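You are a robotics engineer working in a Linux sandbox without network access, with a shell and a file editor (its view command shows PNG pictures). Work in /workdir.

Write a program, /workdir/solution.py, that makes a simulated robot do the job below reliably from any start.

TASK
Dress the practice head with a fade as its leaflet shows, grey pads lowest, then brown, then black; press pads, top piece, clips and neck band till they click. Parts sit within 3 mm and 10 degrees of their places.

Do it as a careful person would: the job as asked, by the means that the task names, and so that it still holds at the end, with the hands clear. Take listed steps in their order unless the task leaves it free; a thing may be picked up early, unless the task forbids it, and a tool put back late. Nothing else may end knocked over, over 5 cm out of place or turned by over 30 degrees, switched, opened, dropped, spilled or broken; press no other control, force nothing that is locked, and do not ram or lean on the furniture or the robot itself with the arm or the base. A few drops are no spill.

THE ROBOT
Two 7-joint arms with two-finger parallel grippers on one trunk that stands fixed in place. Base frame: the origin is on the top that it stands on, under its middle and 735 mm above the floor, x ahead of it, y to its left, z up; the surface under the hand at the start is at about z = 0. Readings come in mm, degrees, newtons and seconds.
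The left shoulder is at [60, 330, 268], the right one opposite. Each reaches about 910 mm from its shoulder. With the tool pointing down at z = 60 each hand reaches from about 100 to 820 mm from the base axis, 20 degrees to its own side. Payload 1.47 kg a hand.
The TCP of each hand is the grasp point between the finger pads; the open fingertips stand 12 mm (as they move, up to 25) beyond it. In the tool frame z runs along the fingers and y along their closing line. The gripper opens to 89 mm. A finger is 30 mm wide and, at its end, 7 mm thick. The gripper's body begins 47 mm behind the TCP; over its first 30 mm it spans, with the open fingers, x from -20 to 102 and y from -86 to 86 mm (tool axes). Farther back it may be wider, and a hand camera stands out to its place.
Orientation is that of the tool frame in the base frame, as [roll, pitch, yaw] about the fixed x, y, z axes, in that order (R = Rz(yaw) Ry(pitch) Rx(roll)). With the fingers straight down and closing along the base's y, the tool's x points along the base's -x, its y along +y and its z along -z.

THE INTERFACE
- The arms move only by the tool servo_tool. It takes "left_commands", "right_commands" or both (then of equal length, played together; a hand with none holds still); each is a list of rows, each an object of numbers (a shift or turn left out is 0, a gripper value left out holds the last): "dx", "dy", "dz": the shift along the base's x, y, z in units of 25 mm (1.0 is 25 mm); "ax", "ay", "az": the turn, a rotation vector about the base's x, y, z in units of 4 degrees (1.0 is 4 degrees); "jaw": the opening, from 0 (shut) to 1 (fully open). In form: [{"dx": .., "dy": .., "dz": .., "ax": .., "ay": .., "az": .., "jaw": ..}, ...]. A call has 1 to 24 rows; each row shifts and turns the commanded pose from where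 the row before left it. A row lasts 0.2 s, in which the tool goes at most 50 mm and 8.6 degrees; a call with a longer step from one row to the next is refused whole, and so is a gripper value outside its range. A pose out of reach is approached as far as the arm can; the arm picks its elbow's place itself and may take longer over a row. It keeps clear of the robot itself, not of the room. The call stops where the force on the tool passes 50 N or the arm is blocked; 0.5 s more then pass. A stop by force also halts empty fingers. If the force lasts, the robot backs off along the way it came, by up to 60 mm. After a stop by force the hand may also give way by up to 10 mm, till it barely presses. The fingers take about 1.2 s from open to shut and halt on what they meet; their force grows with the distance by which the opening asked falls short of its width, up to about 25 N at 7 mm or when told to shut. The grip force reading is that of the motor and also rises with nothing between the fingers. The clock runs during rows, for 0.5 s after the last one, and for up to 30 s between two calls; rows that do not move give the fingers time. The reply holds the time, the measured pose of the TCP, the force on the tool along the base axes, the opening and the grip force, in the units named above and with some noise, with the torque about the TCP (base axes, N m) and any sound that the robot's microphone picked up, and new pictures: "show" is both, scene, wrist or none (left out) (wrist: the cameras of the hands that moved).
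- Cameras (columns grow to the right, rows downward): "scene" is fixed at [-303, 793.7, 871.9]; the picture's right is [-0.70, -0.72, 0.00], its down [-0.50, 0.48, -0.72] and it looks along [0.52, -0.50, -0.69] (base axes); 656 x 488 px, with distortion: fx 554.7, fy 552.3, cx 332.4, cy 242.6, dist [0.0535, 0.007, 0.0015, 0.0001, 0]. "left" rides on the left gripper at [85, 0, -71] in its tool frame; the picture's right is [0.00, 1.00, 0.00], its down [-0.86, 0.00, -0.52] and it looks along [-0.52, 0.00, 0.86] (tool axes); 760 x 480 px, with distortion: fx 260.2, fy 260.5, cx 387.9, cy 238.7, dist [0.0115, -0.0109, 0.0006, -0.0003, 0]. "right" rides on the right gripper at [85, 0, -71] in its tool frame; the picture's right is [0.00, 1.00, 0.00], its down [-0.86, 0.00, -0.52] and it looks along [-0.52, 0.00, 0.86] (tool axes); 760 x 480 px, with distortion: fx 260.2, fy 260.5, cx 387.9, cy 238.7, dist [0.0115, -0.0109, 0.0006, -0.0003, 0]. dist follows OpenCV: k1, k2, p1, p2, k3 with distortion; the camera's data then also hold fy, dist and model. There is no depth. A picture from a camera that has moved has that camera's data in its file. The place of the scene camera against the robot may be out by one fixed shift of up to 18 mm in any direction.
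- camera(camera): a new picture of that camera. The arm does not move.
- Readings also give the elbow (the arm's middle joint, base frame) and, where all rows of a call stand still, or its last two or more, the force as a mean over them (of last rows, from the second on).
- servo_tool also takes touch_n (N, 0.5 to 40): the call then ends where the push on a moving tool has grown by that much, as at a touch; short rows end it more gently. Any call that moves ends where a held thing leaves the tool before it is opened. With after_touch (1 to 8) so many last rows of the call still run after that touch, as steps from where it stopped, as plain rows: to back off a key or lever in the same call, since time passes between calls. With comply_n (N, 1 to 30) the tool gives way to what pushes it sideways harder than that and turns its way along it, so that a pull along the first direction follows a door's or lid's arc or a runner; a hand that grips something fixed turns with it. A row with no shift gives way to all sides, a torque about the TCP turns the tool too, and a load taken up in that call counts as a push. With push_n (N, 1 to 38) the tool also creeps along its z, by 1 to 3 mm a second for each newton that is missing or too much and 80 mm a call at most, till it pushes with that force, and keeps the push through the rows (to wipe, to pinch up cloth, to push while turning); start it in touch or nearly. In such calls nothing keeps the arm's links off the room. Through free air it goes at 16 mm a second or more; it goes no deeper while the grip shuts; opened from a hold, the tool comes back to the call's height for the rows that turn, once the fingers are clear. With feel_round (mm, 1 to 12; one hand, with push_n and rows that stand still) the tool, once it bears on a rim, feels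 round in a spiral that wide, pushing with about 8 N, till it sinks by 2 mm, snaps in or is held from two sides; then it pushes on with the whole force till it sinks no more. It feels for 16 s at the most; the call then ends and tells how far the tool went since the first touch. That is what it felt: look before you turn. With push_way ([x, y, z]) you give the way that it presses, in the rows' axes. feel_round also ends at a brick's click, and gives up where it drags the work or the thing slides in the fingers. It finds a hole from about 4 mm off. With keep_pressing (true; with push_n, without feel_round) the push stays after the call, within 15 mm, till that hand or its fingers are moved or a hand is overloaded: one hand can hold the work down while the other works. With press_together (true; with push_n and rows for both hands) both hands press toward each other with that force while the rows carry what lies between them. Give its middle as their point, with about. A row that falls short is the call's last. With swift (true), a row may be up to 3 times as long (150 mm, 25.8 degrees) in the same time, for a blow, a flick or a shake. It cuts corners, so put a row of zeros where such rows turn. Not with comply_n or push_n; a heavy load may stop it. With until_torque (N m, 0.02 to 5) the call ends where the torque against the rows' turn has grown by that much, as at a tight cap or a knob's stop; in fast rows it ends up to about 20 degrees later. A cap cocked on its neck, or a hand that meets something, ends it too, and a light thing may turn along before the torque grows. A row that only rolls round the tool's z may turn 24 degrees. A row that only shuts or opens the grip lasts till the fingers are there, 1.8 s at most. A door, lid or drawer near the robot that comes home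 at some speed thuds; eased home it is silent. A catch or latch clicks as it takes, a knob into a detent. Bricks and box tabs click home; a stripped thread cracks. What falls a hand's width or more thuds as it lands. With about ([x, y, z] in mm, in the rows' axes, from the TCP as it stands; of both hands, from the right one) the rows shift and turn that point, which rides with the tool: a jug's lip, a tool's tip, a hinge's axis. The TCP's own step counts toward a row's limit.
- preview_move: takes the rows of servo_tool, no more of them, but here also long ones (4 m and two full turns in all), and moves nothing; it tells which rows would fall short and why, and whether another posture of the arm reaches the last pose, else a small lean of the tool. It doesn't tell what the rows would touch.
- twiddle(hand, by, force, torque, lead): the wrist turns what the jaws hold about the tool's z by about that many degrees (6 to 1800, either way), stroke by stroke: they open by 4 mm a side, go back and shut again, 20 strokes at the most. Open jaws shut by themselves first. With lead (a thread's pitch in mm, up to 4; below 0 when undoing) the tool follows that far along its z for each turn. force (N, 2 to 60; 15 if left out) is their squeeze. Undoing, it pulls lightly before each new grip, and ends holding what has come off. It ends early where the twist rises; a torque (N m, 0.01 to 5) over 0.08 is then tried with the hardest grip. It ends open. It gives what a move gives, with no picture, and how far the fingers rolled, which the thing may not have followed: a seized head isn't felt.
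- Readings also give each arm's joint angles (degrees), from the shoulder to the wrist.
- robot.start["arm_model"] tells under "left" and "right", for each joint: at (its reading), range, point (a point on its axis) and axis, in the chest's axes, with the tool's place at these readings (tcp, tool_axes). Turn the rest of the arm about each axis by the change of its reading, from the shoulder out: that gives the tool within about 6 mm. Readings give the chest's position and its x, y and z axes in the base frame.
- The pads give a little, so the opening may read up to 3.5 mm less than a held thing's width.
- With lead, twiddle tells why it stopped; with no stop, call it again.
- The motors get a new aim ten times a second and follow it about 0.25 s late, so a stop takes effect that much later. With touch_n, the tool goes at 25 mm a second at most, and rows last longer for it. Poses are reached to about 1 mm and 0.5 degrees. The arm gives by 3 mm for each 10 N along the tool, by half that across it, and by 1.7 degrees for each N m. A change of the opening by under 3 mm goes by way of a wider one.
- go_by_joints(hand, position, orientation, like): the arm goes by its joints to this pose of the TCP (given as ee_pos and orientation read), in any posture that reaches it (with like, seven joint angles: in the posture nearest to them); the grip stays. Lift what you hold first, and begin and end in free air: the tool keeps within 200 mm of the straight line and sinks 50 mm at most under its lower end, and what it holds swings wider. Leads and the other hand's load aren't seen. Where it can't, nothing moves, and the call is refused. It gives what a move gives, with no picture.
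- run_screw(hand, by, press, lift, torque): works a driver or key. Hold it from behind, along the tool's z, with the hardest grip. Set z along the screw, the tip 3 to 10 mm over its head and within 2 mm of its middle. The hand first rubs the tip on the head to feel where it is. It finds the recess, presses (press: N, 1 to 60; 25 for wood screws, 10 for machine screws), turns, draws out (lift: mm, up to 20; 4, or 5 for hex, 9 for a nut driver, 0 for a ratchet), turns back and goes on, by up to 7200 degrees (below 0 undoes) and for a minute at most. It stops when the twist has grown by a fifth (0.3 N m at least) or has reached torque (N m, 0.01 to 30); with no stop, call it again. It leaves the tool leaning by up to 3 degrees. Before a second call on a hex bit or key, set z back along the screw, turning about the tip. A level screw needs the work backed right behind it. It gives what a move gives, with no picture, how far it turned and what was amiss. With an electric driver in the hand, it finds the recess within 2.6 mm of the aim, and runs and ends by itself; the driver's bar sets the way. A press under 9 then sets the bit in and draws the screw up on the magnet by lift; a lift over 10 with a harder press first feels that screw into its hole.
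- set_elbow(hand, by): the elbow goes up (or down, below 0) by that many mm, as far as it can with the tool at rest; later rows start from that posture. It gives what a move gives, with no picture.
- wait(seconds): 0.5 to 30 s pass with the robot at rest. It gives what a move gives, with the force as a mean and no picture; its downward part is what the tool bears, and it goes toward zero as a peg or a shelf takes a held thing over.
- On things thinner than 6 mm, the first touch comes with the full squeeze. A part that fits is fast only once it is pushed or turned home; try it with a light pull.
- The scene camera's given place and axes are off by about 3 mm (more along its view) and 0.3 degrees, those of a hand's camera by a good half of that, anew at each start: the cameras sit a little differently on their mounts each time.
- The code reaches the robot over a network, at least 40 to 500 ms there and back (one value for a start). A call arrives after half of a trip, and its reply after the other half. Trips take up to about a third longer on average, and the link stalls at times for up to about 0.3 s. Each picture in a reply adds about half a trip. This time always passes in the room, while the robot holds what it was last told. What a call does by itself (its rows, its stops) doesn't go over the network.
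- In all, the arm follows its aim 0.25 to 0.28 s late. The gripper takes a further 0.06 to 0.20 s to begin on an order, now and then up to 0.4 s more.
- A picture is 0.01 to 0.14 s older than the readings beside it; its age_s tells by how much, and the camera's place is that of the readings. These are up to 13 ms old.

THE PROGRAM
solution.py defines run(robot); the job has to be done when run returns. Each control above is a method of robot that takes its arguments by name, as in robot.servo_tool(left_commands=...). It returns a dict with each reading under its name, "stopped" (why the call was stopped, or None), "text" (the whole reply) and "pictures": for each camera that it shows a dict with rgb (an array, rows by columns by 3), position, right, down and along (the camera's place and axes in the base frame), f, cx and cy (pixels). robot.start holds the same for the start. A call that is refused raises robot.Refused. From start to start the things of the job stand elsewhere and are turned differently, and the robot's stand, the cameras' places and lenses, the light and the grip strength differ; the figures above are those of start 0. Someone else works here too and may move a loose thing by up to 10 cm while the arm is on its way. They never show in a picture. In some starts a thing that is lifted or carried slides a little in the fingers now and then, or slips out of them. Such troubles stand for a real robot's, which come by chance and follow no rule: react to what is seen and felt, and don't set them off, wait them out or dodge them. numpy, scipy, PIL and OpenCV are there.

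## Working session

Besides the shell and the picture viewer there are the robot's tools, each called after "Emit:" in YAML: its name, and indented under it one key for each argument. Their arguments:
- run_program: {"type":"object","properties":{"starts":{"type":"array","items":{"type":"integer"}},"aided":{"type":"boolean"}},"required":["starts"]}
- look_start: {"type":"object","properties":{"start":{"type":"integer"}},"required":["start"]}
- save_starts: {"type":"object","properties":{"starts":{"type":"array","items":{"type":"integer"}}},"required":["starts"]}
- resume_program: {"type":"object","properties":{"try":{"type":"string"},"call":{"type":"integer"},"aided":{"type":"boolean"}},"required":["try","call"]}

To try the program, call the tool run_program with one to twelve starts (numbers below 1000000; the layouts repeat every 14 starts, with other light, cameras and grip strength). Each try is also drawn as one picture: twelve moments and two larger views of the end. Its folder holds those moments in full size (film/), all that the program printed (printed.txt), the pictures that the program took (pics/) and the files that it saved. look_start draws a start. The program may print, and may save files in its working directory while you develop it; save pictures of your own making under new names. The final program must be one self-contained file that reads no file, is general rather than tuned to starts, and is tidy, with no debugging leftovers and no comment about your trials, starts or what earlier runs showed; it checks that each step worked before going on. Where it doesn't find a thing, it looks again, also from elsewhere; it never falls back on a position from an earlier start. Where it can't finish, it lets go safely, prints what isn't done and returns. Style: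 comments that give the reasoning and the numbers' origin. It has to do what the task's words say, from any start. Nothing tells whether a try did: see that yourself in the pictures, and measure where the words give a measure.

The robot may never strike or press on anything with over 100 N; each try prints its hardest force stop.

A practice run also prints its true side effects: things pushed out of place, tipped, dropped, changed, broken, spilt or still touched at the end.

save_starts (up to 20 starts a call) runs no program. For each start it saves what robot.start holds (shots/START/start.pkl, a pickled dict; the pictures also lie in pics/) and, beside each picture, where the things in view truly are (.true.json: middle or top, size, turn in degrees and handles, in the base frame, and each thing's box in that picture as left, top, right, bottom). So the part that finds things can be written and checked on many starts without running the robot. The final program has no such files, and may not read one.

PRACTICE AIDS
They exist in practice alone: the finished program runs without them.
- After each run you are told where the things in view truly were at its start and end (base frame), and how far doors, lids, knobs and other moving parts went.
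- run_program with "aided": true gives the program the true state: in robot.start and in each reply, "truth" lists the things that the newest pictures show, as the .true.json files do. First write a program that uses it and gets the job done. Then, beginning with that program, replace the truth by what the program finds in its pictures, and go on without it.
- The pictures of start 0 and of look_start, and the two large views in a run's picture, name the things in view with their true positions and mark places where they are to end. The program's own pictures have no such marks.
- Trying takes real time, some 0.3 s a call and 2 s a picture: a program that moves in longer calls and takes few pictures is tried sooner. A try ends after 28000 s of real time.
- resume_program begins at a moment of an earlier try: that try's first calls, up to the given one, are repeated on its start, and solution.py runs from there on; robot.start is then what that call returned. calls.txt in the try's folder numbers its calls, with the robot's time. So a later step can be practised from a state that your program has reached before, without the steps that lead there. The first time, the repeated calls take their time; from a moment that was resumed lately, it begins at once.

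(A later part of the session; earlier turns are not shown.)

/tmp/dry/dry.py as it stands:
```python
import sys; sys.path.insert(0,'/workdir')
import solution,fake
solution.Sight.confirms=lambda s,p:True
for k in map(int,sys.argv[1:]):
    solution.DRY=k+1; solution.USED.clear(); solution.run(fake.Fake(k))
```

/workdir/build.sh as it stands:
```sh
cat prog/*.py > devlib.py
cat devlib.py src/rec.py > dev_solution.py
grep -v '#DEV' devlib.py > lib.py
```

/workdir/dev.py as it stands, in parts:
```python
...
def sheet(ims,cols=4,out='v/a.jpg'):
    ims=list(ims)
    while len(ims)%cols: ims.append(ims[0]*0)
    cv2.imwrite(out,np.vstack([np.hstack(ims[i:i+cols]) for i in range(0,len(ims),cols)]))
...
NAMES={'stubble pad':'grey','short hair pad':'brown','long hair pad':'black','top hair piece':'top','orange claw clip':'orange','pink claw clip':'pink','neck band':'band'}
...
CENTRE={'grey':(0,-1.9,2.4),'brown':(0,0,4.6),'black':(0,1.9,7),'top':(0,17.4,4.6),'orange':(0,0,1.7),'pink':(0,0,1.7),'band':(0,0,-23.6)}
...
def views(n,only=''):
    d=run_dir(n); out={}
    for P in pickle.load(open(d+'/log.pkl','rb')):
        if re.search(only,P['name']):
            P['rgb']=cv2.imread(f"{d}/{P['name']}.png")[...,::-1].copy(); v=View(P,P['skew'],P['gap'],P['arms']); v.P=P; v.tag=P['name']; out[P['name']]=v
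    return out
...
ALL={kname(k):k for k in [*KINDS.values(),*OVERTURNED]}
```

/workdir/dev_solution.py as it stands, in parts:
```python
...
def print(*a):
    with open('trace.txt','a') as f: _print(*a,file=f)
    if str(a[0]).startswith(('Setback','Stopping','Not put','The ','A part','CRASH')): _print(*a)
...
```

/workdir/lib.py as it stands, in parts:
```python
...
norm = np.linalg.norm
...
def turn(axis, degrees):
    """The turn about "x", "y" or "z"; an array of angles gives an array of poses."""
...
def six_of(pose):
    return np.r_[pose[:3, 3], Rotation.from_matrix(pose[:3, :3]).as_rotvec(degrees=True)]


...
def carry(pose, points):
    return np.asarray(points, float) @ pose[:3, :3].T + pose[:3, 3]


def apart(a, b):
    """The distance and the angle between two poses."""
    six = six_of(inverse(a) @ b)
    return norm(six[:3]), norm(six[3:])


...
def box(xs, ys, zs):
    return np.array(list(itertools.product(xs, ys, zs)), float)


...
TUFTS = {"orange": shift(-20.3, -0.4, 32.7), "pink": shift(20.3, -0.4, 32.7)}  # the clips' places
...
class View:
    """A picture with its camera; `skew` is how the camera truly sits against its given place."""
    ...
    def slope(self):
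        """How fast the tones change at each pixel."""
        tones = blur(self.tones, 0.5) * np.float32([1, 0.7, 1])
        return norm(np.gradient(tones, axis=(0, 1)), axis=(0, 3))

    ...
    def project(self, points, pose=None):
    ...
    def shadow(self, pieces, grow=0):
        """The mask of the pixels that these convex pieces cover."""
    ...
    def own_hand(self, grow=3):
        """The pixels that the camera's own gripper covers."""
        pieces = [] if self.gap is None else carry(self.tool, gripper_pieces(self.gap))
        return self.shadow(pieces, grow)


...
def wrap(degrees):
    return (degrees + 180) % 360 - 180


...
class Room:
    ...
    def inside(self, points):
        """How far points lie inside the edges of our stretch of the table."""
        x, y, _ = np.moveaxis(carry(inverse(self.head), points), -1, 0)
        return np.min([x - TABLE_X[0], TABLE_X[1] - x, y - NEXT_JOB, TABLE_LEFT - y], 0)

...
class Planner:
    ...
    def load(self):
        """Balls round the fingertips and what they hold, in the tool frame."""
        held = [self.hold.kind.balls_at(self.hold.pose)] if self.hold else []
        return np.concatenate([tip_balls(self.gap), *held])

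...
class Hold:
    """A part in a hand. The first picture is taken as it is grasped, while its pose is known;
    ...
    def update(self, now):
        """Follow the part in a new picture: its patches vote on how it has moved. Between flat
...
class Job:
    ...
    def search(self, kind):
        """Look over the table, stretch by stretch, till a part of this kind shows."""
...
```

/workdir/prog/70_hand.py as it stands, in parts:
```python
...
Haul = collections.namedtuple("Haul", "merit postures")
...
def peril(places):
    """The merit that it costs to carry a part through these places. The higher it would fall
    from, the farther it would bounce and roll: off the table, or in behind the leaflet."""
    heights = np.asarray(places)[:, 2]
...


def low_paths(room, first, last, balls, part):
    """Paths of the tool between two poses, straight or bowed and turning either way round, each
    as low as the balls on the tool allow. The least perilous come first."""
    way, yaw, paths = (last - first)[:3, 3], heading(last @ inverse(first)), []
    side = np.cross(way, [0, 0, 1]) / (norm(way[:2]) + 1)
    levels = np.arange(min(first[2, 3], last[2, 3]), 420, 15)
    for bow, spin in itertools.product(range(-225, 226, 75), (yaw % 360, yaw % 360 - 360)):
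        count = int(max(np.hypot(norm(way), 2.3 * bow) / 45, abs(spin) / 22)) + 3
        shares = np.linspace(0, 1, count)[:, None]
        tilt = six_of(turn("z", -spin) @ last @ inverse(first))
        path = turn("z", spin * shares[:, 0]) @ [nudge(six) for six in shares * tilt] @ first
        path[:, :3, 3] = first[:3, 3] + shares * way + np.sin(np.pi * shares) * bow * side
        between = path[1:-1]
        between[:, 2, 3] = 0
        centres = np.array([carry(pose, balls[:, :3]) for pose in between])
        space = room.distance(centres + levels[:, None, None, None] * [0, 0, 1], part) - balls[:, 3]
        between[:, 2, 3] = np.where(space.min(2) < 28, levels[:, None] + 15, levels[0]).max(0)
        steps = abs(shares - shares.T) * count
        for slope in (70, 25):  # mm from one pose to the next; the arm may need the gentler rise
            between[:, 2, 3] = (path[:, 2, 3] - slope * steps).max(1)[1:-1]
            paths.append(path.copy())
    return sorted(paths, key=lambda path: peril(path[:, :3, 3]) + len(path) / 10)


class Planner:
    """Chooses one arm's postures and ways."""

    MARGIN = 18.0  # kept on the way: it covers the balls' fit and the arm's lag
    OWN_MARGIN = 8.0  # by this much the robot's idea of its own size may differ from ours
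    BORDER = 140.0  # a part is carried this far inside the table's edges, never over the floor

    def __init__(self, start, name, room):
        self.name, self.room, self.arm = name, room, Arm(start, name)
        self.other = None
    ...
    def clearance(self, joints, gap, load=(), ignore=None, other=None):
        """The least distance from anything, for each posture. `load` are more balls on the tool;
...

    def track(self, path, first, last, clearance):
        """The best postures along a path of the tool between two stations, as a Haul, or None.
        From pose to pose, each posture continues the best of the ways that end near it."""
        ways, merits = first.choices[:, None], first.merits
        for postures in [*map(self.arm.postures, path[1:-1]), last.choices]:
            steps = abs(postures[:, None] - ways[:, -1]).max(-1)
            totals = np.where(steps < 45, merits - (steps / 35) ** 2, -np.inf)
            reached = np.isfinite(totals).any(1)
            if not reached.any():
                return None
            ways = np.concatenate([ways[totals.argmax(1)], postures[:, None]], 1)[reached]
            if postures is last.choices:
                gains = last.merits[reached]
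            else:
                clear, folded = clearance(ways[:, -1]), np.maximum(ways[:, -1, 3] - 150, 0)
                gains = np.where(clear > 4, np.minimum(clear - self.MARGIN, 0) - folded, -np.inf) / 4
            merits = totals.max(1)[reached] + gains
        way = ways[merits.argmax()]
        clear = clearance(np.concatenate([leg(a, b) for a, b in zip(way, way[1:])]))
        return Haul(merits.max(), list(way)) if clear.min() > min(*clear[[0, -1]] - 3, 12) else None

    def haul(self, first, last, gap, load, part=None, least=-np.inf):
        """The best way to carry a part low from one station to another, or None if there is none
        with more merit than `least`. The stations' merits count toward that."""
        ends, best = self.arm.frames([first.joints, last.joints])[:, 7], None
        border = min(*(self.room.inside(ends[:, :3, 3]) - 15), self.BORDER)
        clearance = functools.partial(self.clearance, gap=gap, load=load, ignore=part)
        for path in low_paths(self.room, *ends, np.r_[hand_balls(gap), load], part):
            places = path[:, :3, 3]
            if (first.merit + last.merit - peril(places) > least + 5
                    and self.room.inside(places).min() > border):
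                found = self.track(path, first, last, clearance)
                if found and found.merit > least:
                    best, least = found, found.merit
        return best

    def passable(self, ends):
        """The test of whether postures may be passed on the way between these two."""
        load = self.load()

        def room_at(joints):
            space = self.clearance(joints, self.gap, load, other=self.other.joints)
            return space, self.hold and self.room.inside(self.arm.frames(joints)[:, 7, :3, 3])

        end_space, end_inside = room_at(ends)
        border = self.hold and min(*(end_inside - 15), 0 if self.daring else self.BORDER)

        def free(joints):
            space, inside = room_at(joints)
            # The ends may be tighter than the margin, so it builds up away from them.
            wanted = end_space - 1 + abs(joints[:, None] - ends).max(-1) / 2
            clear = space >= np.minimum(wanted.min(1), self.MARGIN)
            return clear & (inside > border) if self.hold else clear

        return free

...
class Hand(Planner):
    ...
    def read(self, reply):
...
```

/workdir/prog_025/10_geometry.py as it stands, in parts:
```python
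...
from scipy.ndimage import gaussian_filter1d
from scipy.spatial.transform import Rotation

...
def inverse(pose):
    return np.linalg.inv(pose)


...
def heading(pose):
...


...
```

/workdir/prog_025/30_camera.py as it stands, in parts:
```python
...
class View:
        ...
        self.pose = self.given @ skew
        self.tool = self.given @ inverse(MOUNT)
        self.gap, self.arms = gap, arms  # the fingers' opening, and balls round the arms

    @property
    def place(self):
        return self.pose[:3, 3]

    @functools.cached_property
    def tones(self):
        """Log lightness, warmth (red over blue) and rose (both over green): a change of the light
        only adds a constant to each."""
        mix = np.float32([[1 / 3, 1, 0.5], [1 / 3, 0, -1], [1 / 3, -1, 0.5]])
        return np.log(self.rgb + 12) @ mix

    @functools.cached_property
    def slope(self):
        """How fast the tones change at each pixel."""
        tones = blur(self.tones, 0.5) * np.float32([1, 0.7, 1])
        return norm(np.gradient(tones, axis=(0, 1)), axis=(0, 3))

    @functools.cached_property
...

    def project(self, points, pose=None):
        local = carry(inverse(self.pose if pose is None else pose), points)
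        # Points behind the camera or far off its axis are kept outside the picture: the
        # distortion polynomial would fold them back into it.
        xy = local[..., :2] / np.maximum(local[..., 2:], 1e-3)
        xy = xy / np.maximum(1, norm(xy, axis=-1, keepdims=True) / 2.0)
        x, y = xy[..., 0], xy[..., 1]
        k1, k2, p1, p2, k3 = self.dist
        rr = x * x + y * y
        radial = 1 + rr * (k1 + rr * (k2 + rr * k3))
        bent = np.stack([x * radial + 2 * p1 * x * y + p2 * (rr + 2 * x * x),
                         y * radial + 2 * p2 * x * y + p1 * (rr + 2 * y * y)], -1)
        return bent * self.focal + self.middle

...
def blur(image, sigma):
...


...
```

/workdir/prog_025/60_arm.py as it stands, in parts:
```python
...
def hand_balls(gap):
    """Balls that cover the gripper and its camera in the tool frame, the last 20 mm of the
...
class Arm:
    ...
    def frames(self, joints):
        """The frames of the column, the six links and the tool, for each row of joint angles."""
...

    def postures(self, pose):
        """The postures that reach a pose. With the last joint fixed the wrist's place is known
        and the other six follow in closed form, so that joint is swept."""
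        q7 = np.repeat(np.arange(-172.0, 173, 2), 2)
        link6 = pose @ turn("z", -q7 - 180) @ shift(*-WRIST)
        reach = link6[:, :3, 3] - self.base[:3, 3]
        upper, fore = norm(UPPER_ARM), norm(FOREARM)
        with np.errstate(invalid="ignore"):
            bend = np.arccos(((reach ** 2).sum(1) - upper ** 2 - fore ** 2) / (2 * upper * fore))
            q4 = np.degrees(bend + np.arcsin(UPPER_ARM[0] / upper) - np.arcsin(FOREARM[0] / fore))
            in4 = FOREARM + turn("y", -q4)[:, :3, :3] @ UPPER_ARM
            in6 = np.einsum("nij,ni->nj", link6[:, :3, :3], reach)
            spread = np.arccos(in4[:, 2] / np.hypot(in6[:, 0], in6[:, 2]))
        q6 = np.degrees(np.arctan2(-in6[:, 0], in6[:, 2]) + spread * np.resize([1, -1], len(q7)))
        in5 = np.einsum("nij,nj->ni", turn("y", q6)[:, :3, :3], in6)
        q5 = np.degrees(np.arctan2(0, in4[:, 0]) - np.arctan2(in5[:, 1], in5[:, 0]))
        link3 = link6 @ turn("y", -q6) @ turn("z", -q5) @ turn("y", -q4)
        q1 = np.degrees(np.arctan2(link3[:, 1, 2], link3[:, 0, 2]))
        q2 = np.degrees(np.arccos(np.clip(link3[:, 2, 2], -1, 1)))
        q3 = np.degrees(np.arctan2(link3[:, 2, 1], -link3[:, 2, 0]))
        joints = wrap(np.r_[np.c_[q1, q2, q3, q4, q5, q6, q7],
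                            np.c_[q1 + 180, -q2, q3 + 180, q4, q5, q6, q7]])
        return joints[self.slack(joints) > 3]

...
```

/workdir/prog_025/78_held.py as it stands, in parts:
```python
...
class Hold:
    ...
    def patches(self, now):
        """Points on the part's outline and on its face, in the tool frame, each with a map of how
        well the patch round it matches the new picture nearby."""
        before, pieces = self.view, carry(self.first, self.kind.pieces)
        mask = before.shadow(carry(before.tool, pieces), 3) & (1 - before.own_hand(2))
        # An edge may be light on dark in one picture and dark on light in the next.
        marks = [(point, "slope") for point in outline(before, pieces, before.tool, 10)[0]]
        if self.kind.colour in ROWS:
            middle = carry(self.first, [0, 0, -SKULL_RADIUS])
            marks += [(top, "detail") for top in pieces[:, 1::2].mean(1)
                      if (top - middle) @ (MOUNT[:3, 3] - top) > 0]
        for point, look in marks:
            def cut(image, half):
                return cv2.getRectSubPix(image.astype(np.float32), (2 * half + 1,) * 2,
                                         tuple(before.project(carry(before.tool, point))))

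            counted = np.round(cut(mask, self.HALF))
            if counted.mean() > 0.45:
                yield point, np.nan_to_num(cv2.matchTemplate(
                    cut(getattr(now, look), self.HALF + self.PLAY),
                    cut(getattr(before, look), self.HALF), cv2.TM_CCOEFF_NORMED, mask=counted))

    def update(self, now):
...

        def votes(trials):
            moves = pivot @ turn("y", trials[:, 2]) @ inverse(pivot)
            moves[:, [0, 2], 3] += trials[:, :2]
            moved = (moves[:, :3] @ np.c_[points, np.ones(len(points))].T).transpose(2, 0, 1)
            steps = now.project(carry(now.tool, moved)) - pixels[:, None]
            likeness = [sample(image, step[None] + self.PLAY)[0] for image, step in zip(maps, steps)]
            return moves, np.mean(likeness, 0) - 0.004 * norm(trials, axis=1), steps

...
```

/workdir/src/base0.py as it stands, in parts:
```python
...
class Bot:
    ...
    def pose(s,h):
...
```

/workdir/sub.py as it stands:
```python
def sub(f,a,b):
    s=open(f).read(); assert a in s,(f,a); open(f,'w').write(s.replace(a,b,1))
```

```bash
cd /workdir && grep -v "seen\|home\|release" /tmp/dry/t0.txt | cut -c1-120 | head -70; export OMP_NUM_THREADS=1; python3 -m cProfile -o /tmp/p.out dry.py 0 0 0; python3 -c "
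import pstats;pstats.Stats('/tmp/p.out').sort_stats('cumtime').print_stats(22)" | grep dev_sol | cut -c1-130
```

```text
left 4 [376. 144.   0.   0.   0.   0.] [0. 0. 0. 0. 0. 0.] 0.9
right 3 [376. 144.   0.   0.   0.   0.] [0. 0. 0. 0. 0. 0.] 0.9
head [376. 144.   0.   0.   0.   0.] leaflet [ 508. -138.    0.    0.    0.    0.] parts 13
grey left direct w 43 lean 36 cost 22 merit -98 [246.96 389.79   7.57] t 33.137552262238614 call 19
grey left direct w 43 lean 36 cost 22 merit -90 [246.96 389.79   7.57] t 43.912560012417664 call 24
  haul (-53, -51, 7)
grey right direct w 43 lean 0 cost 0 merit -29 [ 451.1  -233.81    7.57] t 75.59248378698335 call 46
grey right direct w 43 lean 0 cost 0 merit -21 [ 451.1  -233.81    7.57] t 90.89136830871766 call 55
  haul (-20, -17, 13)
grey left direct w 43 lean 12 cost 7 merit -29 [187.13 597.83   7.57] t 117.14537270219735 call 74
grey left direct w 43 lean 12 cost 7 merit -21 [187.13 597.83   7.57] t 129.293726155784 call 81
  haul (-10, -8, 16)
brown left direct w 47 lean 0 cost 0 merit -35 [364.   538.     9.91] t 156.72161965939384 call 101
brown left direct w 47 lean 0 cost 0 merit -27 [364.   538.     9.91] t 162.556648546134 call 105
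  haul (-16, -15, 10)
brown left direct w 47 lean -12 cost 7 merit -32 [373.   -22.     9.91] t 196.40712699628347 call 129
brown left direct w 47 lean -12 cost 7 merit -24 [373.   -22.     9.91] t 202.66879652117385 call 133
  haul (-4, -3, 9)
brown left RELAY w 63 lean 36 cost 22 merit -48 [271.   251.     9.91] t 235.21883643567367 call 156
brown left RELAY w 63 lean 36 cost 22 merit -40 [271.   251.     9.91] t 242.990317955846 call 161
  aside -23.0 -16.0 [260.   -60.     4.97  -0.    -0.   -90.  ]
  haul (-34, -10, 11)
brown left direct w 47 lean 0 cost 0 merit -15 [260.   -60.     9.91] t 269.99510076945194 call 179
brown left direct w 47 lean 0 cost 0 merit -6 [260.   -60.     9.91] t 276.5348062616733 call 183
  haul (-6, -5, 7)
black left direct w 48.5 lean 0 cost 0 merit -27 [334.83 421.05  10.32] t 307.0161312453549 call 205
black left direct w 48.5 lean 0 cost 0 merit -19 [334.83 421.05  10.32] t 314.04976367523085 call 210
  haul (-6, -5, 8)
black left direct w 48.5 lean 0 cost 0 merit -26 [121.83 -56.02  10.32] t 343.4831437143923 call 232
black left direct w 48.5 lean 0 cost 0 merit -18 [121.83 -56.02  10.32] t 351.9375124037869 call 238
  haul (-6, -5, 11)
black left RELAY w 62 lean -12 cost 7 merit -33 [133.86 474.9   10.32] t 383.28690754472063 call 262
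black left RELAY w 62 lean -12 cost 7 merit -25 [133.86 474.9   10.32] t 389.1282293242618 call 266
  aside -17.0 -17.0 [221.89 -80.     4.17  -1.02  -1.02  90.  ]
  haul (-17, 0, 16)
black left direct w 48.5 lean 0 cost 0 merit -16 [220.   -80.    10.32] t 416.100160490714 call 283
black left direct w 48.5 lean 0 cost 0 merit -8 [220.   -80.    10.32] t 420.8429186848391 call 287
  haul (-8, -6, 11)
top left direct w 50 lean -12 cost 7 merit -29 [490.65 365.63  23.65] t 451.13906970186827 call 309
top left direct w 50 lean -12 cost 7 merit -21 [490.65 365.63  23.65] t 456.3117705426817 call 314
  haul (-2, -1, 10)
orange left direct w 17 lean 12 cost 7 merit -17 [ 351.  -125.    14.3] t 488.28418165678994 call 335
orange left direct w 17 lean 12 cost 7 merit -9 [ 351.  -125.    14.3] t 492.9699445129752 call 339
  haul (-1, -1, 11)
pink left direct w 17 lean 24 cost 14 merit -26 [214.   34.   14.3] t 517.7868703171422 call 357
pink left direct w 17 lean 24 cost 14 merit -18 [214.   34.   14.3] t 524.5672752986577 call 362
  haul (-1, 0, 14)
band left direct w 26 lean 0 cost 0 merit -49 [ 256.   -229.     28.27] t 548.8117485689487 call 381
band left direct w 26 lean 0 cost 0 merit -41 [ 256.   -229.     28.27] t 551.7852531579799 call 384
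  haul (-39, -21, 11)
The head is dressed.
0 cpu 144 calls 325 pics 80 relays 2 legs 40 len 6240 peril 126 maxz 315 The head is dressed.
        1    0.000    0.000  144.140  144.140 /workdir/dev_solution.py:2246(run)
        1    0.001    0.001  144.138  144.138 /workdir/dev_solution.py:2187(run)
        1    0.000    0.000  142.651  142.651 /workdir/dev_solution.py:2154(dress)
       30    0.002    0.000  142.650    4.755 /workdir/dev_solution.py:2126(advance)
       77    0.014    0.000  109.697    1.425 /workdir/dev_solution.py:986(haul)
       30    0.002    0.000  108.691    3.623 /workdir/dev_solution.py:1611(direct_pick)
     9032    1.573    0.000  105.024    0.012 /workdir/dev_solution.py:906(clearance)
      683    2.800    0.004   98.934    0.145 /workdir/dev_solution.py:965(track)
    12159    3.514    0.000   74.586    0.006 /workdir/dev_solution.py:792(distance)
    13757    0.268    0.000   54.295    0.004 /workdir/dev_solution.py:779(fixed_distance)
   172108    8.677    0.000   38.655    0.000 /workdir/dev_solution.py:75(box_distance)
    45160   19.658    0.000   31.936    0.001 /workdir/dev_solution.py:917(between)
    13757    1.494    0.000   20.782    0.002 /workdir/dev_solution.py:722(head_distance)
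      829    0.083    0.000   19.466    0.023 /workdir/dev_solution.py:934(station)
    82542   10.477    0.000   18.209    0.000 /workdir/dev_solution.py:81(rod_distance)
    13757    0.226    0.000   16.108    0.001 /workdir/dev_solution.py:743(mast_distance)
```

```bash
cd /workdir && python3 - <<'E'
from sub import sub
F='prog/70_hand.py'
sub(F,'''    def track(self, path, first, last, clearance):
        """The best postures along a path of the tool between two stations, as a Haul, or None.
        From pose to pose, each posture continues the best of the ways that end near it."""
        ways, merits = first.choices[:, None], first.merits
''','''    def track(self, path, first, last, clearance, least):
        """The best haul along a path of the tool, as for `haul`. From pose to pose, each posture
        continues the best of the ways that end near it."""
        ways, merits = first.choices[:, None], first.merits - peril(path[:, :3, 3])
''')
sub(F,'''            reached = np.isfinite(totals).any(1)
''','''            reached = totals.max(1) + last.merit > least
''')
sub(F,'''        return Haul(merits.max(), list(way)) if clear.min() > min(*clear[[0, -1]] - 3, 12) else None
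''','''        good = merits.max() > least and clear.min() > min(*clear[[0, -1]] - 3, 12)
        return Haul(merits.max(), list(way)) if good else None
''')
sub(F,'''            places = path[:, :3, 3]
            if (first.merit + last.merit - peril(places) > least + 5
                    and self.room.inside(places).min() > border):
                found = self.track(path, first, last, clearance)
                if found and found.merit > least:
                    best, least = found, found.merit
''','''            if self.room.inside(path[:, :3, 3]).min() > border:
                if found := self.track(path, first, last, clearance, least):
                    best, least = found, found.merit + 5  # a smaller gain isn't worth the search
''')
E
export OMP_NUM_THREADS=1; sh build.sh; (timeout 560 python3 dry.py 0 0 0 1 2 3 4 5 6 > /tmp/d1.txt 2>&1 & timeout 560 python3 dry.py 0 0 7 8 9 10 11 12 13 > /tmp/d2.txt 2>&1; wait); cat /tmp/d1.txt /tmp/d2.txt; grep -c "haul None" /tmp/dry/t?.txt /tmp/dry/t1[0-3].txt | tr '\n' ' '
```

```text
0 cpu 180 calls 337 pics 80 relays 2 legs 42 len 6428 peril 131 maxz 315 The head is dressed.
1 cpu 76 calls 313 pics 82 relays 3 legs 38 len 6469 peril 125 maxz 321 The head is dressed.
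2 cpu 123 calls 340 pics 81 relays 2 legs 39 len 5956 peril 118 maxz 315 The head is dressed.
3 cpu 63 calls 307 pics 77 relays 1 legs 31 len 5315 peril 104 maxz 315 The head is dressed.
4 cpu 94 calls 374 pics 89 relays 4 legs 43 len 5517 peril 103 maxz 316 The head is dressed.
7 cpu 167 calls 335 pics 80 relays 2 legs 44 len 6012 peril 117 maxz 325 The head is dressed.
8 cpu 134 calls 365 pics 85 relays 3 legs 44 len 5698 peril 116 maxz 325 The head is dressed.
9 cpu 92 calls 370 pics 86 relays 3 legs 45 len 5829 peril 108 maxz 316 The head is dressed.
10 cpu 140 calls 355 pics 85 relays 3 legs 43 len 6624 peril 136 maxz 316 The head is dressed.
/tmp/dry/t0.txt:0 /tmp/dry/t1.txt:0 /tmp/dry/t2.txt:0 /tmp/dry/t3.txt:0 /tmp/dry/t4.txt:0 /tmp/dry/t5.txt:0 /tmp/dry/t6.txt:0 /tmp/dry/t7.txt:0 /tmp/dry/t8.txt:0 /tmp/dry/t9.txt:0 /tmp/dry/t10.txt:0 /tmp/dry/t11.txt:0 /tmp/dry/t12.txt:0 /tmp/dry/t13.txt:0 
```

```bash
cd /workdir && python3 - <<'E'
from sub import sub
F='prog/60_arm.py'
sub(F,'def postures(self, pose):','def postures(self, pose, step=2.0):')
sub(F,'np.arange(-172.0, 173, 2), 2)','np.arange(-172.0, 173, step), 2)')
F='prog/70_hand.py'
s=open(F).read(); a=s.index('    def track('); b=s.index('    def passable(')
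s=s[:a]+'''    def haul(self, first, last, gap, load, part=None, least=-np.inf):
        """The best way to carry a part low from one station to another, or None if there is none
        with more merit than `least`. The stations' merits count toward that."""
        def judged(postures):
            clear = self.clearance(postures, gap, load, part)
            flaws = np.maximum(self.MARGIN - clear, 0) + np.maximum(postures[:, 3] - 150, 0)
            return np.where(clear > 4, -flaws / 4, -np.inf)

        ends, best = self.arm.frames([first.joints, last.joints])[:, 7], None
        border = min(*(self.room.inside(ends[:, :3, 3]) - 15), self.BORDER)
        for path in low_paths(self.room, *ends, np.r_[hand_balls(gap), load], part):
            layers, risk = [self.arm.postures(pose, 4) for pose in path[1:-1]], peril(path[:, :3, 3])
            # Most paths fail on the joints alone, which is much quicker to find out.
            found = (self.room.inside(path[:, :3, 3]).min() > border
                     and chain(first, layers, last, lambda postures: 0, least + risk)
                     and chain(first, layers, last, judged, least + risk))
            if found:
                passed = np.concatenate(list(map(leg, found.postures, found.postures[1:])))
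                clear = self.clearance(passed, gap, load, part)
                if clear.min() > min(*(clear[[0, -1]] - 3), 12):
                    best = found._replace(merit=found.merit - risk)
                    least = best.merit + 5  # a smaller gain isn't worth the search
        return best

'''+s[b:]
open(F,'w').write(s)
sub(F,'''class Planner:
''','''def chain(first, layers, last, judged, least):
    """The best Haul from one station to another through one posture of each layer, or None if its
    merit is under `least`. Each posture continues the best of the ways that end near it."""
    ways, merits = first.choices[:, None], first.merits
    for postures in [*layers, last.choices]:
        steps = cdist(postures, ways[:, -1], "chebyshev")
        totals = np.where(steps < 45, merits - (steps / 35) ** 2, -np.inf)
        hopeful = totals.max(1) + last.merit > least
        if not hopeful.any():
            return None
        ways = np.concatenate([ways[totals.argmax(1)], postures[:, None]], 1)[hopeful]
        merits = totals.max(1)[hopeful]
        merits += last.merits[hopeful] if postures is last.choices else judged(ways[:, -1])
    return Haul(merits.max(), list(ways[merits.argmax()])) if merits.max() > least else None


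class Planner:
''')
sub(F,'''            paths.append(path.copy())
    return sorted(paths, key=lambda path: peril(path[:, :3, 3]) + len(path) / 10)''','''            paths[path.tobytes()] = path.copy()
    return sorted(paths.values(), key=lambda path: peril(path[:, :3, 3]) + len(path) / 10)''')
sub(F,'heading(last @ inverse(first)), []','heading(last @ inverse(first)), {}')
sub('prog/10_geometry.py','from scipy.spatial.transform','from scipy.spatial.distance import cdist\nfrom scipy.spatial.transform')
E
export OMP_NUM_THREADS=1; sh build.sh; (timeout 560 python3 dry.py 0 0 0 1 2 3 4 5 6 > /tmp/d1.txt 2>&1 & timeout 560 python3 dry.py 0 0 7 8 9 10 11 12 13 > /tmp/d2.txt 2>&1; wait); cat /tmp/d1.txt /tmp/d2.txt; grep -c "haul None" /tmp/dry/t?.txt /tmp/dry/t1[0-3].txt | tr '\n' ' '
```

```text
0 cpu 69 calls 338 pics 80 relays 2 legs 43 len 6566 peril 126 maxz 315 The head is dressed.
1 cpu 52 calls 312 pics 82 relays 3 legs 39 len 6492 peril 124 maxz 320 The head is dressed.
2 cpu 66 calls 334 pics 81 relays 2 legs 40 len 5912 peril 118 maxz 315 The head is dressed.
3 cpu 47 calls 310 pics 77 relays 1 legs 36 len 5341 peril 104 maxz 315 The head is dressed.
4 cpu 74 calls 373 pics 89 relays 4 legs 43 len 5554 peril 104 maxz 316 The head is dressed.
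5 cpu 64 calls 345 pics 80 relays 2 legs 44 len 6652 peril 132 maxz 340 The head is dressed.
6 cpu 52 calls 336 pics 77 relays 1 legs 36 len 6042 peril 117 maxz 315 The head is dressed.
7 cpu 56 calls 339 pics 80 relays 2 legs 44 len 6091 peril 115 maxz 325 The head is dressed.
8 cpu 78 calls 363 pics 85 relays 3 legs 42 len 5644 peril 115 maxz 325 The head is dressed.
9 cpu 64 calls 368 pics 86 relays 3 legs 45 len 5820 peril 107 maxz 316 The head is dressed.
10 cpu 74 calls 358 pics 85 relays 3 legs 46 len 6706 peril 137 maxz 316 The head is dressed.
11 cpu 76 calls 335 pics 85 relays 3 legs 38 len 6741 peril 167 maxz 409 The head is dressed.
12 cpu 80 calls 342 pics 85 relays 3 legs 35 len 6360 peril 120 maxz 316 The head is dressed.
13 cpu 53 calls 347 pics 81 relays 2 legs 45 len 6240 peril 115 maxz 316 The head is dressed.
/tmp/dry/t0.txt:0 /tmp/dry/t1.txt:0 /tmp/dry/t2.txt:0 /tmp/dry/t3.txt:0 /tmp/dry/t4.txt:0 /tmp/dry/t5.txt:0 /tmp/dry/t6.txt:0 /tmp/dry/t7.txt:0 /tmp/dry/t8.txt:0 /tmp/dry/t9.txt:0 /tmp/dry/t10.txt:0 /tmp/dry/t11.txt:1 /tmp/dry/t12.txt:0 /tmp/dry/t13.txt:0 
```

```bash
cd /workdir && grep -B3 -A3 "haul None" /tmp/dry/t11.txt | cut -c1-120; cat > mk_held.py <<'E'
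from dev import *
import os
D=[]
for d in sorted(glob.glob('runs/0*')):
    n=int(d[5:8])
    if n<15 or not os.path.exists(d+'/log.pkl'): continue
    L=pickle.load(open(d+'/log.pkl','rb')); by={P['name']:P for P in L}
    for P in L:
        h=P.get('hold')
        if not h or len(h)<4 or not P['truth'] or h[3] not in by or h[0] not in ALL: continue
        k=ALL[h[0]]; out=[]
        for Q in (by[h[3]],P):
            Q['rgb']=np.zeros((1,1,3)); v=View(Q); T=[t for t in Q['truth'] if NAMES.get(t['name'])==k.name and norm(t['centre']-v.tool[:3,3])<70]
            if T: t=min(T,key=lambda t:norm(t['centre']-v.tool[:3,3])); out.append((carry(inverse(v.tool),t['centre']),t.get('tilt',0),t['yaw'],v.tool))
        if len(out)==2:
            # pivot angle that best explains tilt and yaw
            A=np.arange(-25,25.1,.5); R=out[1][3]@turn('y',A)@h[1]@k.turned
            tilt=np.degrees(np.arccos(R[:,2,2].clip(-1,1))); yaw=np.degrees(np.arctan2(R[:,1,0],R[:,0,0]))
            e=(tilt-out[1][1])**2+.3*(wrap(2*(yaw-out[1][2]))/2)**2+.02*A**2
            D.append(dict(d=d,kind=h[0],first=h[1],a=by[h[3]],b=P,move=out[1][0]-out[0][0],ang=A[e.argmin()]))
pickle.dump(D,open('held.pkl','wb')); print(len(D))
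for x in D:
    if norm(x['move'][[0,2]])>1.8 or abs(x['ang'])>3.5: print(x['d'][5:],x['b']['name'],x['kind'],x['move'].round(1),x['ang'])
E
python3 mk_held.py
```

```text
  seen grey [ 201.2  -470.92    7.57] -69 ov 0.80 fit 0.80 lead 0.80 moved 0 0  
grey right RELAY w 43 lean 12 cost 7 merit -18 [ 201.2  -470.92    7.57] t 120.18723290841005 call 79
  aside -18.0 -18.0 [320.   141.74   4.2    1.3    0.     0.  ]
  haul None
grey right direct w 43 lean -36 cost 22 merit -101 [320.   140.     7.57] t 147.86113958998 call 95
  seen grey [320.   140.     7.57] 0 ov 0.80 fit 0.80 lead 0.80 moved 0 0  
grey right direct w 43 lean -36 cost 22 merit -93 [320.   140.     7.57] t 150.03915194202398 call 98
655
015_start3 035_carry_to grey [ 2.3 -0.6  0.4] 0.5
015_start3 080_carry_to grey [ 1.1  0.2 -2.5] 1.5
015_start3 083_set_on grey [ 0.9  0.5 -1.6] 1.0
015_start3 203_carry_to brown [-1.3  2.4 -1.7] 9.0
015_start3 206_set_on brown [-1.   2.5 -1.5] 9.0
016_start15 047_carry_to grey [-2.2  1.2  0.1] 0.0
016_start15 352_carry_to orange [-1.9  1.3  0.5] -0.5
016_start15 355_set_on orange [-2.   1.9  0.7] -0.5
016_start15 374_carry_to pink [-1.8  2.2  0.3] 0.5
016_start4 106_put_down grey [-1.7 -0.9 -0.9] 0.0
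016_start4 202_carry_to brown [ 0.4 -0.4  0.1] 4.5
016_start4 205_set_on brown [ 0.4 -1.6 -0.4] 4.0
016_start5 096_put_down grey [ 2.4 -1.2 -0.4] 1.0
016_start5 365_carry_to pink [-1.7  0.6  0.8] 0.5
016_start6 129_turn_over grey/over [ 1.9 -0.   2.2] -0.5
016_start6 183_carry_to brown [2.3 1.4 0.3] 0.0
016_start6 186_set_on brown [1.8 1.6 0.3] 0.0
016_start6 283_carry_to black [ 0.2 -1.5 -2.9] -0.5
016_start6 286_set_on black [ 0.5 -1.1 -2.7] -0.5
016_start6 395_carry_to orange [ 0.7 -0.6  3.2] 2.5
016_start6 398_set_on orange [ 1.  -0.5  4. ] 2.0
016_start6 421_carry_to pink [-2.7  0.   2.3] 2.0
016_start6 424_set_on pink [-3.  -0.7  2.4] 2.0
016_start7 354_carry_to top [ 1.9 -0.7 -0.6] 0.0
018_start10 036_carry_to grey [-2.5 -1.4  0.6] -0.5
018_start10 039_set_on grey [-2.8 -0.9  0.1] -0.5
018_start10 084_put_down grey [-1.9  0.6  1.1] 1.0
018_start10 102_carry_to grey [ 2.  -0.6  1.1] -0.5
018_start10 105_set_on grey [ 2.4 -0.9  1. ] -0.5
018_start12 073_carry_to grey [ 1.9 -1.8  0.5] 0.0
018_start12 076_set_on grey [ 1.9 -2.1  0.2] 0.0
018_start9 239_carry_to brown [-1.7  0.7 -1.2] -0.5
018_start9 242_set_on brown [-1.7  0.7 -1. ] -0.5
018_start9 399_carry_to orange [ 2.1  0.4 -0.4] 0.5
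018_start9 402_set_on orange [ 2.6  0.1 -0. ] 0.5
020_start10 040_carry_to grey [-2.7 -0.4  0.6] 0.0
020_start10 043_set_on grey [-2.5 -1.5  0.3] 0.0
020_start10 088_put_down grey [-2.2  0.8  0.4] 1.0
020_start10 107_carry_to grey [ 3.1 -0.2  0.7] -0.5
020_start10 110_set_on grey [2.8 0.1 0.8] 0.5
020_start10 300_put_down black [-0.9 -0.2 -0.3] 4.0
020_start12 073_set_on grey [ 1.8 -2.1  0.4] 0.0
021_start0 060_carry_to grey [-0.9  1.6  1.6] 0.0
021_start0 182_put_down grey/over [1.8 1.8 0.2] 0.0
021_start3 134_carry_to grey [-0.1 -0.1 -2.3] 0.0
021_start3 137_set_on grey [-0.1  0.  -2.6] -0.5
022_start17 114_carry_to grey [-1.9  0.8 -0.3] 0.0
022_start17 169_carry_to brown [ 1.7  1.  -0.6] 0.0
022_start17 172_set_on brown [ 1.7  0.9 -0.6] 0.0
022_start17 200_carry_to brown [-2.2 -0.9 -0. ] 0.0
022_start17 264_carry_to black [-0.9  1.1 -1.7] 0.5
022_start17 267_set_on black [-0.1  0.2 -2. ] -0.5
022_start17 546_put_down orange [1.2 0.7 6.8] -1.0
022_start17 569_carry_to orange [-0.9 -0.   2.3] -0.5
022_start17 572_set_on orange [-0.6 -0.1  4.5] -2.5
022_start19 057_carry_to grey [-1.1  0.8 -1.5] -2.5
023_start16 400_put_down grey [ 0.7 -0.7 -0.7] -4.5
024_start20 115_put_down band/side [ 0.8 -0.   1.8] -5.0
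024_start20 251_turn_over band/over [-1.2  0.7  0.6] -7.0
024_start20 262_put_down band [-1.  -1.5  3.3] -7.0
024_start20 330_turn_over band/side [0.3 0.3 0.8] -7.0
024_start20 345_put_down band/side [-0.3  0.2  2.5] -3.0
024_start20 372_turn_over band/side [-0.1 -2.4  4.6] 8.0
024_start20 542_put_down top [-0.9 -0.1 -0.3] -6.5
024_start20 702_put_down orange [-1.9  0.1 -0.1] 0.0
025_start23 078_carry_to grey [ 0.3 -0.8 -2.6] 0.0
025_start23 081_set_on grey [ 0.  -1.3 -2.6] 0.0
025_start23 194_carry_to brown [2.5 0.2 0.1] 0.0
025_start23 197_set_on brown [ 2.3  0.2 -0.8] -2.0
025_start23 227_put_down brown [-0.2 -0.2 -2.1] -4.0
025_start23 345_put_down black [-1.3  0.8 -1.5] -5.0
025_start23 440_carry_to pink [ 2.4 -1.3 -0.3] 0.0
025_start23 443_set_on pink [ 2.4 -1.4 -0.8] 0.5
025_start25 045_carry_to grey [ 0.  -0.8 -2.3] -3.0
025_start25 048_set_on grey [-0.4 -0.6 -1.9] -4.0
025_start25 139_carry_to grey [-2.   0.8 -1.3] 3.0
025_start25 142_set_on grey [-2.   0.4 -0.8] 3.0
025_start25 304_put_down black [-0.9 -1.3 -2.2] -7.5
025_start25 309_put_down black [-0.8 -1.6 -2.3] -7.5
```

```bash
cd /workdir && cat > t_slide.py <<'E'
from dev import *
import sys,devlib
devlib.print=lambda *a:0
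D=pickle.load(open('held.pkl','rb')); n=0
def mk(d,P):
    P=dict(P); P['rgb']=cv2.imread(f"{d}/{P['name']}.png")[...,::-1].copy(); v=View(P,P['skew'],P['gap'],P['arms']); v.tag=P['name']; return v
for x in D:
    if not re.search(sys.argv[1],x['kind']): continue
    k=ALL[x['kind']]; g=min(k.grasps,key=lambda g:sum(apart(inverse(g.tool),x['first']))); h=Hold(k,g,x['first'],mk(x['d'],x['a'])); h.dev=None; h.update(mk(x['d'],x['b'])); n+=1
    c=carry(k.turned,CENTRE[k.name]); m=carry(h.pose,c)-carry(h.first,c); a=six_of(h.pose@inverse(h.first))[4]
    if h.dev is None or norm(m)>0 or h.dev[1]<.3 or abs(x['move'][2])>2.2 or abs(x['ang'])>4:
        print(x['d'][5:],x['b']['name'],x['kind'],g.lean,'true',x['move'][[0,2]].round(1),x['ang'],'est',m[[0,2]].round(1),round(a,1),h.dev and np.round(h.dev[1:],2))
print(n)
E
python3 t_slide.py 'orange|pink'; python3 - <<'E'
from dev import *
V=views('25.27','^(374|379)_'); a,b=V.values(); h=b.P['hold']; k=ALL[h[0]]; pieces=carry(h[1],k.pieces)
mask=a.shadow(carry(a.tool,pieces),3)&(1-a.own_hand(2)); c=a.project(carry(a.tool@h[1],[0,0,0])).astype(int); sl=np.s_[c[1]-60:c[1]+60,c[0]-40:c[0]+40]
ims=[a.rgb[...,::-1][sl]*(.4+.6*mask[sl][...,None])]+[np.dstack([u.slope[sl]*500]*3) for u in (a,b)]
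cv2.imwrite('v/a.jpg',cv2.resize(np.hstack(ims).clip(0,255).astype(np.uint8),None,fx=4,fy=4,interpolation=cv2.INTER_NEAREST))
E
```

```text
016_start15 352_carry_to orange 12 true [-1.9  0.5] -0.5 est [0. 0.] -0.0 [0.28 0.25 0.36 8.  ]
016_start15 355_set_on orange 12 true [-2.   0.7] -0.5 est [0. 0.] -0.0 [0.3 0.3 0.  8. ]
016_start6 395_carry_to orange -36 true [0.7 3.2] 2.5 est [1.2 3.4] 0.9 [ 0.51  0.15  6.37 16.  ]
016_start6 398_set_on orange -36 true [1. 4.] 2.0 est [1.  3.5] 1.2 [ 0.52  0.22  6.17 16.  ]
016_start6 421_carry_to pink -12 true [-2.7  2.3] 2.0 est [0. 0.] -0.0 [ 0.34  0.33  0.61 13.  ]
016_start6 424_set_on pink -12 true [-3.   2.4] 2.0 est [1.7 0.6] -1.5 [ 0.39  0.29  4.18 13.  ]
018_start8 391_set_on orange -12 true [-0.2  0.2] 0.5 est [1.  0.1] 0.7 [ 0.47  0.36  1.92 16.  ]
018_start9 425_set_on pink -24 true [1.3 1. ] 0.5 est [ 0.6 -0.3] -2.7 [ 0.32  0.28  1.64 17.  ]
022_start17 546_put_down orange 0 true [1.2 6.8] -1.0 est [1.4 3.2] -0.2 [ 0.34  0.15  6.7  11.  ]
022_start17 569_carry_to orange 24 true [-0.9  2.3] -0.5 est [1.5 0.4] 0.8 [0.57 0.09 3.01 5.  ]
022_start17 572_set_on orange 24 true [-0.6  4.5] -2.5 est [2.5 1.6] 2.5 [ 0.53 -0.33  6.5   5.  ]
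024_start16 687_put_down orange 0 true [0.1 0.3] 0.0 est [2.3 1.6] 0.6 [ 0.38  0.36  6.1  11.  ]
025_start23 443_set_on pink -24 true [ 2.4 -0.8] 0.5 est [ 1.3 -0.1] -3.2 [ 0.42  0.4   2.98 18.  ]
025_start27 379_carry_to orange 24 true [-0.2 -1. ] -0.5 est [ 3.3 -1.5] -5.8 [0.52 0.38 1.79 5.  ]
025_start27 381_carry_to orange 24 true [-0.  -0.8] 0.0 est [ 4.9 -3. ] -4.1 [0.48 0.33 2.25 5.  ]
025_start27 384_set_on orange 24 true [-0.3 -0.8] 0.0 est [ 4.5 -3.2] -4.2 [0.46 0.32 2.23 5.  ]
88
```

View /workdir/v/a.jpg

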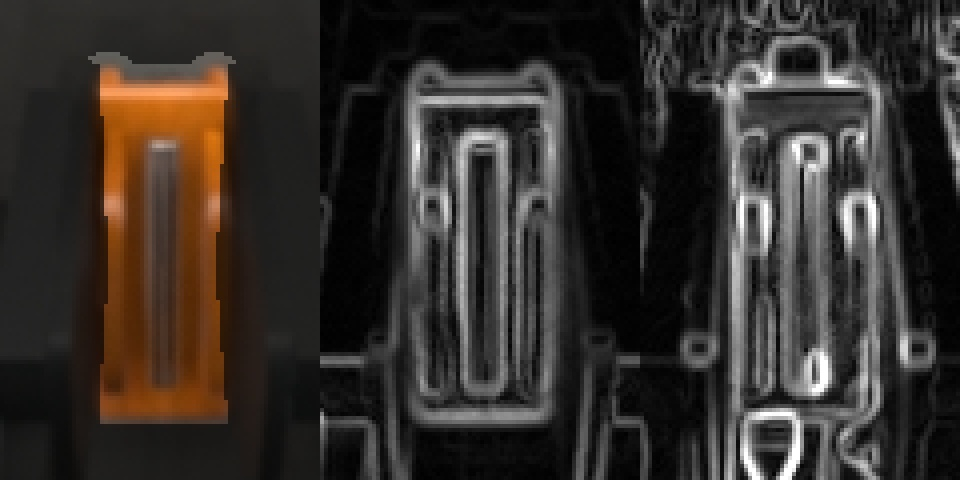

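```bash
cd /workdir && python3 - <<'E'
from sub import sub
sub('prog/30_camera.py','''    def project(self''','''    @functools.cached_property
    def vividness(self):
        """How far each pixel is from grey."""
        return np.minimum(norm(blur(self.tones[..., 1:], 0.6), axis=-1), 1.0)

    def project(self''')
F='prog/78_held.py'
sub(F,'''        for point, look in marks:''','''        elif self.kind.name in TUFTS:
            # The fingers hide a clip's sides, but not its ends and those of its steel spring.
            ends = np.r_[box([0], (-19, 19), [2.3]), box([0], (-15, -13, 13, 15), [5])]
            marks = [(end, "vividness") for end in carry(self.first, ends)]
        for point, look in marks:''')
sub(F,'''0.004 * norm(trials, axis=1), steps''','''0.004 * norm(trials * [1, 1, stiff], axis=1), steps''')
sub(F,'''
        def votes(trials):''','''        stiff = 4 if self.kind.name in TUFTS else 1  # a clip is held by the fingers' whole width

        def votes(trials):''')
E
sh build.sh; python3 t_slide.py 'orange|pink'
```

```text
015_start3 426_carry_to pink -12 true [-0.6  0.4] 0.0 est [ 2.9 -5.4] -1.6 [0.43 0.39 3.27 6.  ]
015_start3 429_set_on pink -12 true [-0.5  0.4] 0.0 est [ 3.9 -5.9] -1.1 [0.44 0.39 2.38 6.  ]
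016_start6 395_carry_to orange -36 true [0.7 3.2] 2.5 est [2.9 1.5] -0.9 [0.6  0.14 7.25 6.  ]
016_start6 398_set_on orange -36 true [1. 4.] 2.0 est [2.5 2.5] -0.2 [0.71 0.24 7.93 6.  ]
016_start6 421_carry_to pink -12 true [-2.7  2.3] 2.0 est [1.4 4.8] 0.4 [0.34 0.22 8.94 6.  ]
016_start6 424_set_on pink -12 true [-3.   2.4] 2.0 est [ 7.4 -5.8] -2.9 [0.38 0.24 4.66 6.  ]
016_start7 374_carry_to orange 12 true [0.1 0.7] -0.5 est [-12.    8.7] 4.1 [0.64 0.48 5.35 6.  ]
016_start7 377_set_on orange 12 true [0.  0.6] -0.5 est [-11.9   9.2] 1.9 [0.65 0.56 4.34 6.  ]
016_start7 398_carry_to pink 12 true [0.9 0.4] 0.0 est [-12.1   8.3] 6.0 [0.63 0.39 6.12 6.  ]
016_start7 401_set_on pink 12 true [0.2 0.2] 0.0 est [-12.1   8.7] 3.6 [0.66 0.47 5.21 6.  ]
018_start10 405_carry_to orange -12 true [-0.7 -0.1] 0.0 est [2.5 1.8] -0.1 [ 0.28 -0.05  6.82  6.  ]
018_start10 408_set_on orange -12 true [ 0.1 -0.2] 0.0 est [0. 0.] 0.0 [ 0.21 -0.07  6.72  6.  ]
018_start10 428_carry_to pink -12 true [-0.6  0.2] -0.5 est [3.  1.4] -0.2 [ 0.27 -0.07  7.08  6.  ]
018_start10 431_set_on pink -12 true [-1.2  0.2] 0.0 est [2.7 1.9] -0.2 [ 0.28 -0.04  7.28  6.  ]
018_start13 367_carry_to orange -12 true [-0.3  1.2] 0.5 est [3.4 1.7] -0.3 [0.49 0.38 8.15 6.  ]
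018_start13 370_set_on orange -12 true [0.2 1.1] 0.5 est [4.6 0.3] -0.4 [0.51 0.38 8.19 6.  ]
018_start4 490_carry_to pink -12 true [-0.3  0.8] 0.5 est [1.1 3.4] -0.0 [ 0.28 -0.03  6.74  6.  ]
018_start4 493_set_on pink -12 true [-0.3  1.1] 0.5 est [1.  3.8] 0.2 [0.34 0.01 7.1  6.  ]
018_start9 399_carry_to orange -36 true [ 2.1 -0.4] 0.5 est [0.8 0.7] -1.6 [0.75 0.63 2.44 6.  ]
018_start9 402_set_on orange -36 true [ 2.6 -0. ] 0.5 est [1.2 0.5] -1.0 [0.77 0.67 2.86 6.  ]
018_start9 422_carry_to pink -24 true [0.7 0.5] 0.5 est [0.8 5. ] 0.6 [0.47 0.3  8.23 6.  ]
018_start9 425_set_on pink -24 true [1.3 1. ] 0.5 est [1.4 3.9] 0.4 [0.51 0.42 7.7  6.  ]
020_start10 372_carry_to orange -12 true [-0.4  0.4] 0.5 est [-4.4 -5.8] -1.9 [ 0.36 -0.05 16.15  6.  ]
020_start10 375_set_on orange -12 true [-0.3 -0.1] 0.5 est [-11.9  -1.7] 2.1 [ 0.31 -0.06 21.63  6.  ]
020_start10 395_carry_to pink -12 true [-0.6  0.1] 0.0 est [2.8 1.7] -0.3 [ 0.29 -0.1   7.17  6.  ]
020_start10 398_set_on pink -12 true [-1.2  0.2] 0.5 est [2.9 1.6] -0.2 [ 0.27 -0.06  7.18  6.  ]
020_start12 371_carry_to orange -36 true [-0.7  0.7] -0.5 est [ 2.8 -3.6] -2.9 [0.44 0.39 2.06 6.  ]
022_start17 531_turn_over orange/side 0 true [-0.6 -0.1] 0.0 est [0. 0.] 0.0 [ 0.21 -0.07 16.04  4.  ]
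022_start17 546_put_down orange 0 true [1.2 6.8] -1.0 est [ 9.3 -3.6] -0.6 [ 0.75  0.3  10.43  6.  ]
022_start17 569_carry_to orange 24 true [-0.9  2.3] -0.5 est [-7.2  7.6] 0.2 [0.68 0.52 2.5  6.  ]
022_start17 572_set_on orange 24 true [-0.6  4.5] -2.5 est [-7.7 10.8] 0.4 [0.73 0.4  4.01 6.  ]
022_start17 625_put_down pink 0 true [-0.7 -0.5] 0.0 est [ 6.9 -6. ] -0.8 [0.79 0.63 2.73 6.  ]
022_start17 644_carry_to pink 12 true [0.7 0.4] -0.5 est [-12.1   8.8] 4.6 [0.74 0.4  5.51 6.  ]
022_start17 647_set_on pink 12 true [0.5 0.6] -0.5 est [-12.    9.1] 3.5 [0.76 0.45 5.02 6.  ]
023_start16 562_put_down pink 0 true [-0.4  0.1] 0.0 est [ 3.4 -2.5] -0.7 [0.84 0.79 1.78 6.  ]
024_start16 674_turn_over orange/side 36 true [0.5 1. ] 0.0 est [0.8 0.5] 0.1 [0.86 0.75 1.98 6.  ]
024_start16 737_turn_over orange/side 0 true [1.1 0.2] 0.0 est [0. 0.] 0.0 [-0.   -0.08 10.34  5.  ]
024_start16 748_put_down orange 0 true [0.3 0.3] 1.0 est [ 4.8 -3.4] -0.2 [0.75 0.72 2.77 6.  ]
024_start18 559_turn_over orange/side 0 true [0.7 0.8] 0.0 est [-0.8 -0.5] -0.0 [0.45 0.33 2.01 4.  ]
024_start18 613_turn_over orange/side 0 true [0.1 0. ] 0.0 est [ 1.  -3.2] 0.1 [0.4  0.2  4.06 4.  ]
024_start18 628_put_down orange 0 true [ 0.3 -0.7] 0.0 est [ 7.  -5.5] -2.0 [0.49 0.4  3.3  6.  ]
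025_start21 403_carry_to pink -12 true [0.1 0.1] -0.5 est [2.3 2.4] -0.0 [ 0.32 -0.11  7.48  6.  ]
025_start21 406_set_on pink -12 true [-0.2  0.3] -0.5 est [2.4 2.9] 0.1 [ 0.36 -0.09  8.37  6.  ]
025_start23 417_carry_to orange -36 true [ 1.6 -0.2] 0.0 est [ 0.5 -0.4] -3.8 [0.56 0.47 2.41 6.  ]
025_start23 420_set_on orange -36 true [1.1 0.4] 0.0 est [0.6 0.3] -2.1 [0.68 0.61 1.63 6.  ]
88
```

```bash
cd /workdir && python3 - <<'E'
from dev import *
D=pickle.load(open('held.pkl','rb')); ims=[]
def mk(d,P):
    P=dict(P); P['rgb']=cv2.imread(f"{d}/{P['name']}.png")[...,::-1].copy(); v=View(P,P['skew'],P['gap'],P['arms']); v.tag=P['name']; return v
want=['015_start3 429','016_start6 398','016_start6 424','016_start7 377','018_start10 408','018_start4 493','020_start10 375','022_start17 546','022_start17 572','025_start21 406','024_start16 687','018_start9 425']
for x in D:
    if x['d'][5:]+' '+x['b']['name'][:3] in want:
        a,b=mk(x['d'],x['a']),mk(x['d'],x['b']); c=a.project(carry(a.tool@x['first'],[0,0,0])).astype(int); sl=np.s_[c[1]-62:c[1]+58,c[0]-28:c[0]+28]
        im=cv2.resize(np.hstack([u.rgb[...,::-1][sl] for u in(a,b)]).astype(np.uint8),None,fx=2.2,fy=2.2,interpolation=cv2.INTER_CUBIC); cv2.putText(im,x['d'][5:]+' '+b.tag[:3],(2,12),0,.4,(0,255,255),1); im[:,-3:]=255; ims.append(im)
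sheet(ims,6)
E
```

```text
(no output)
```

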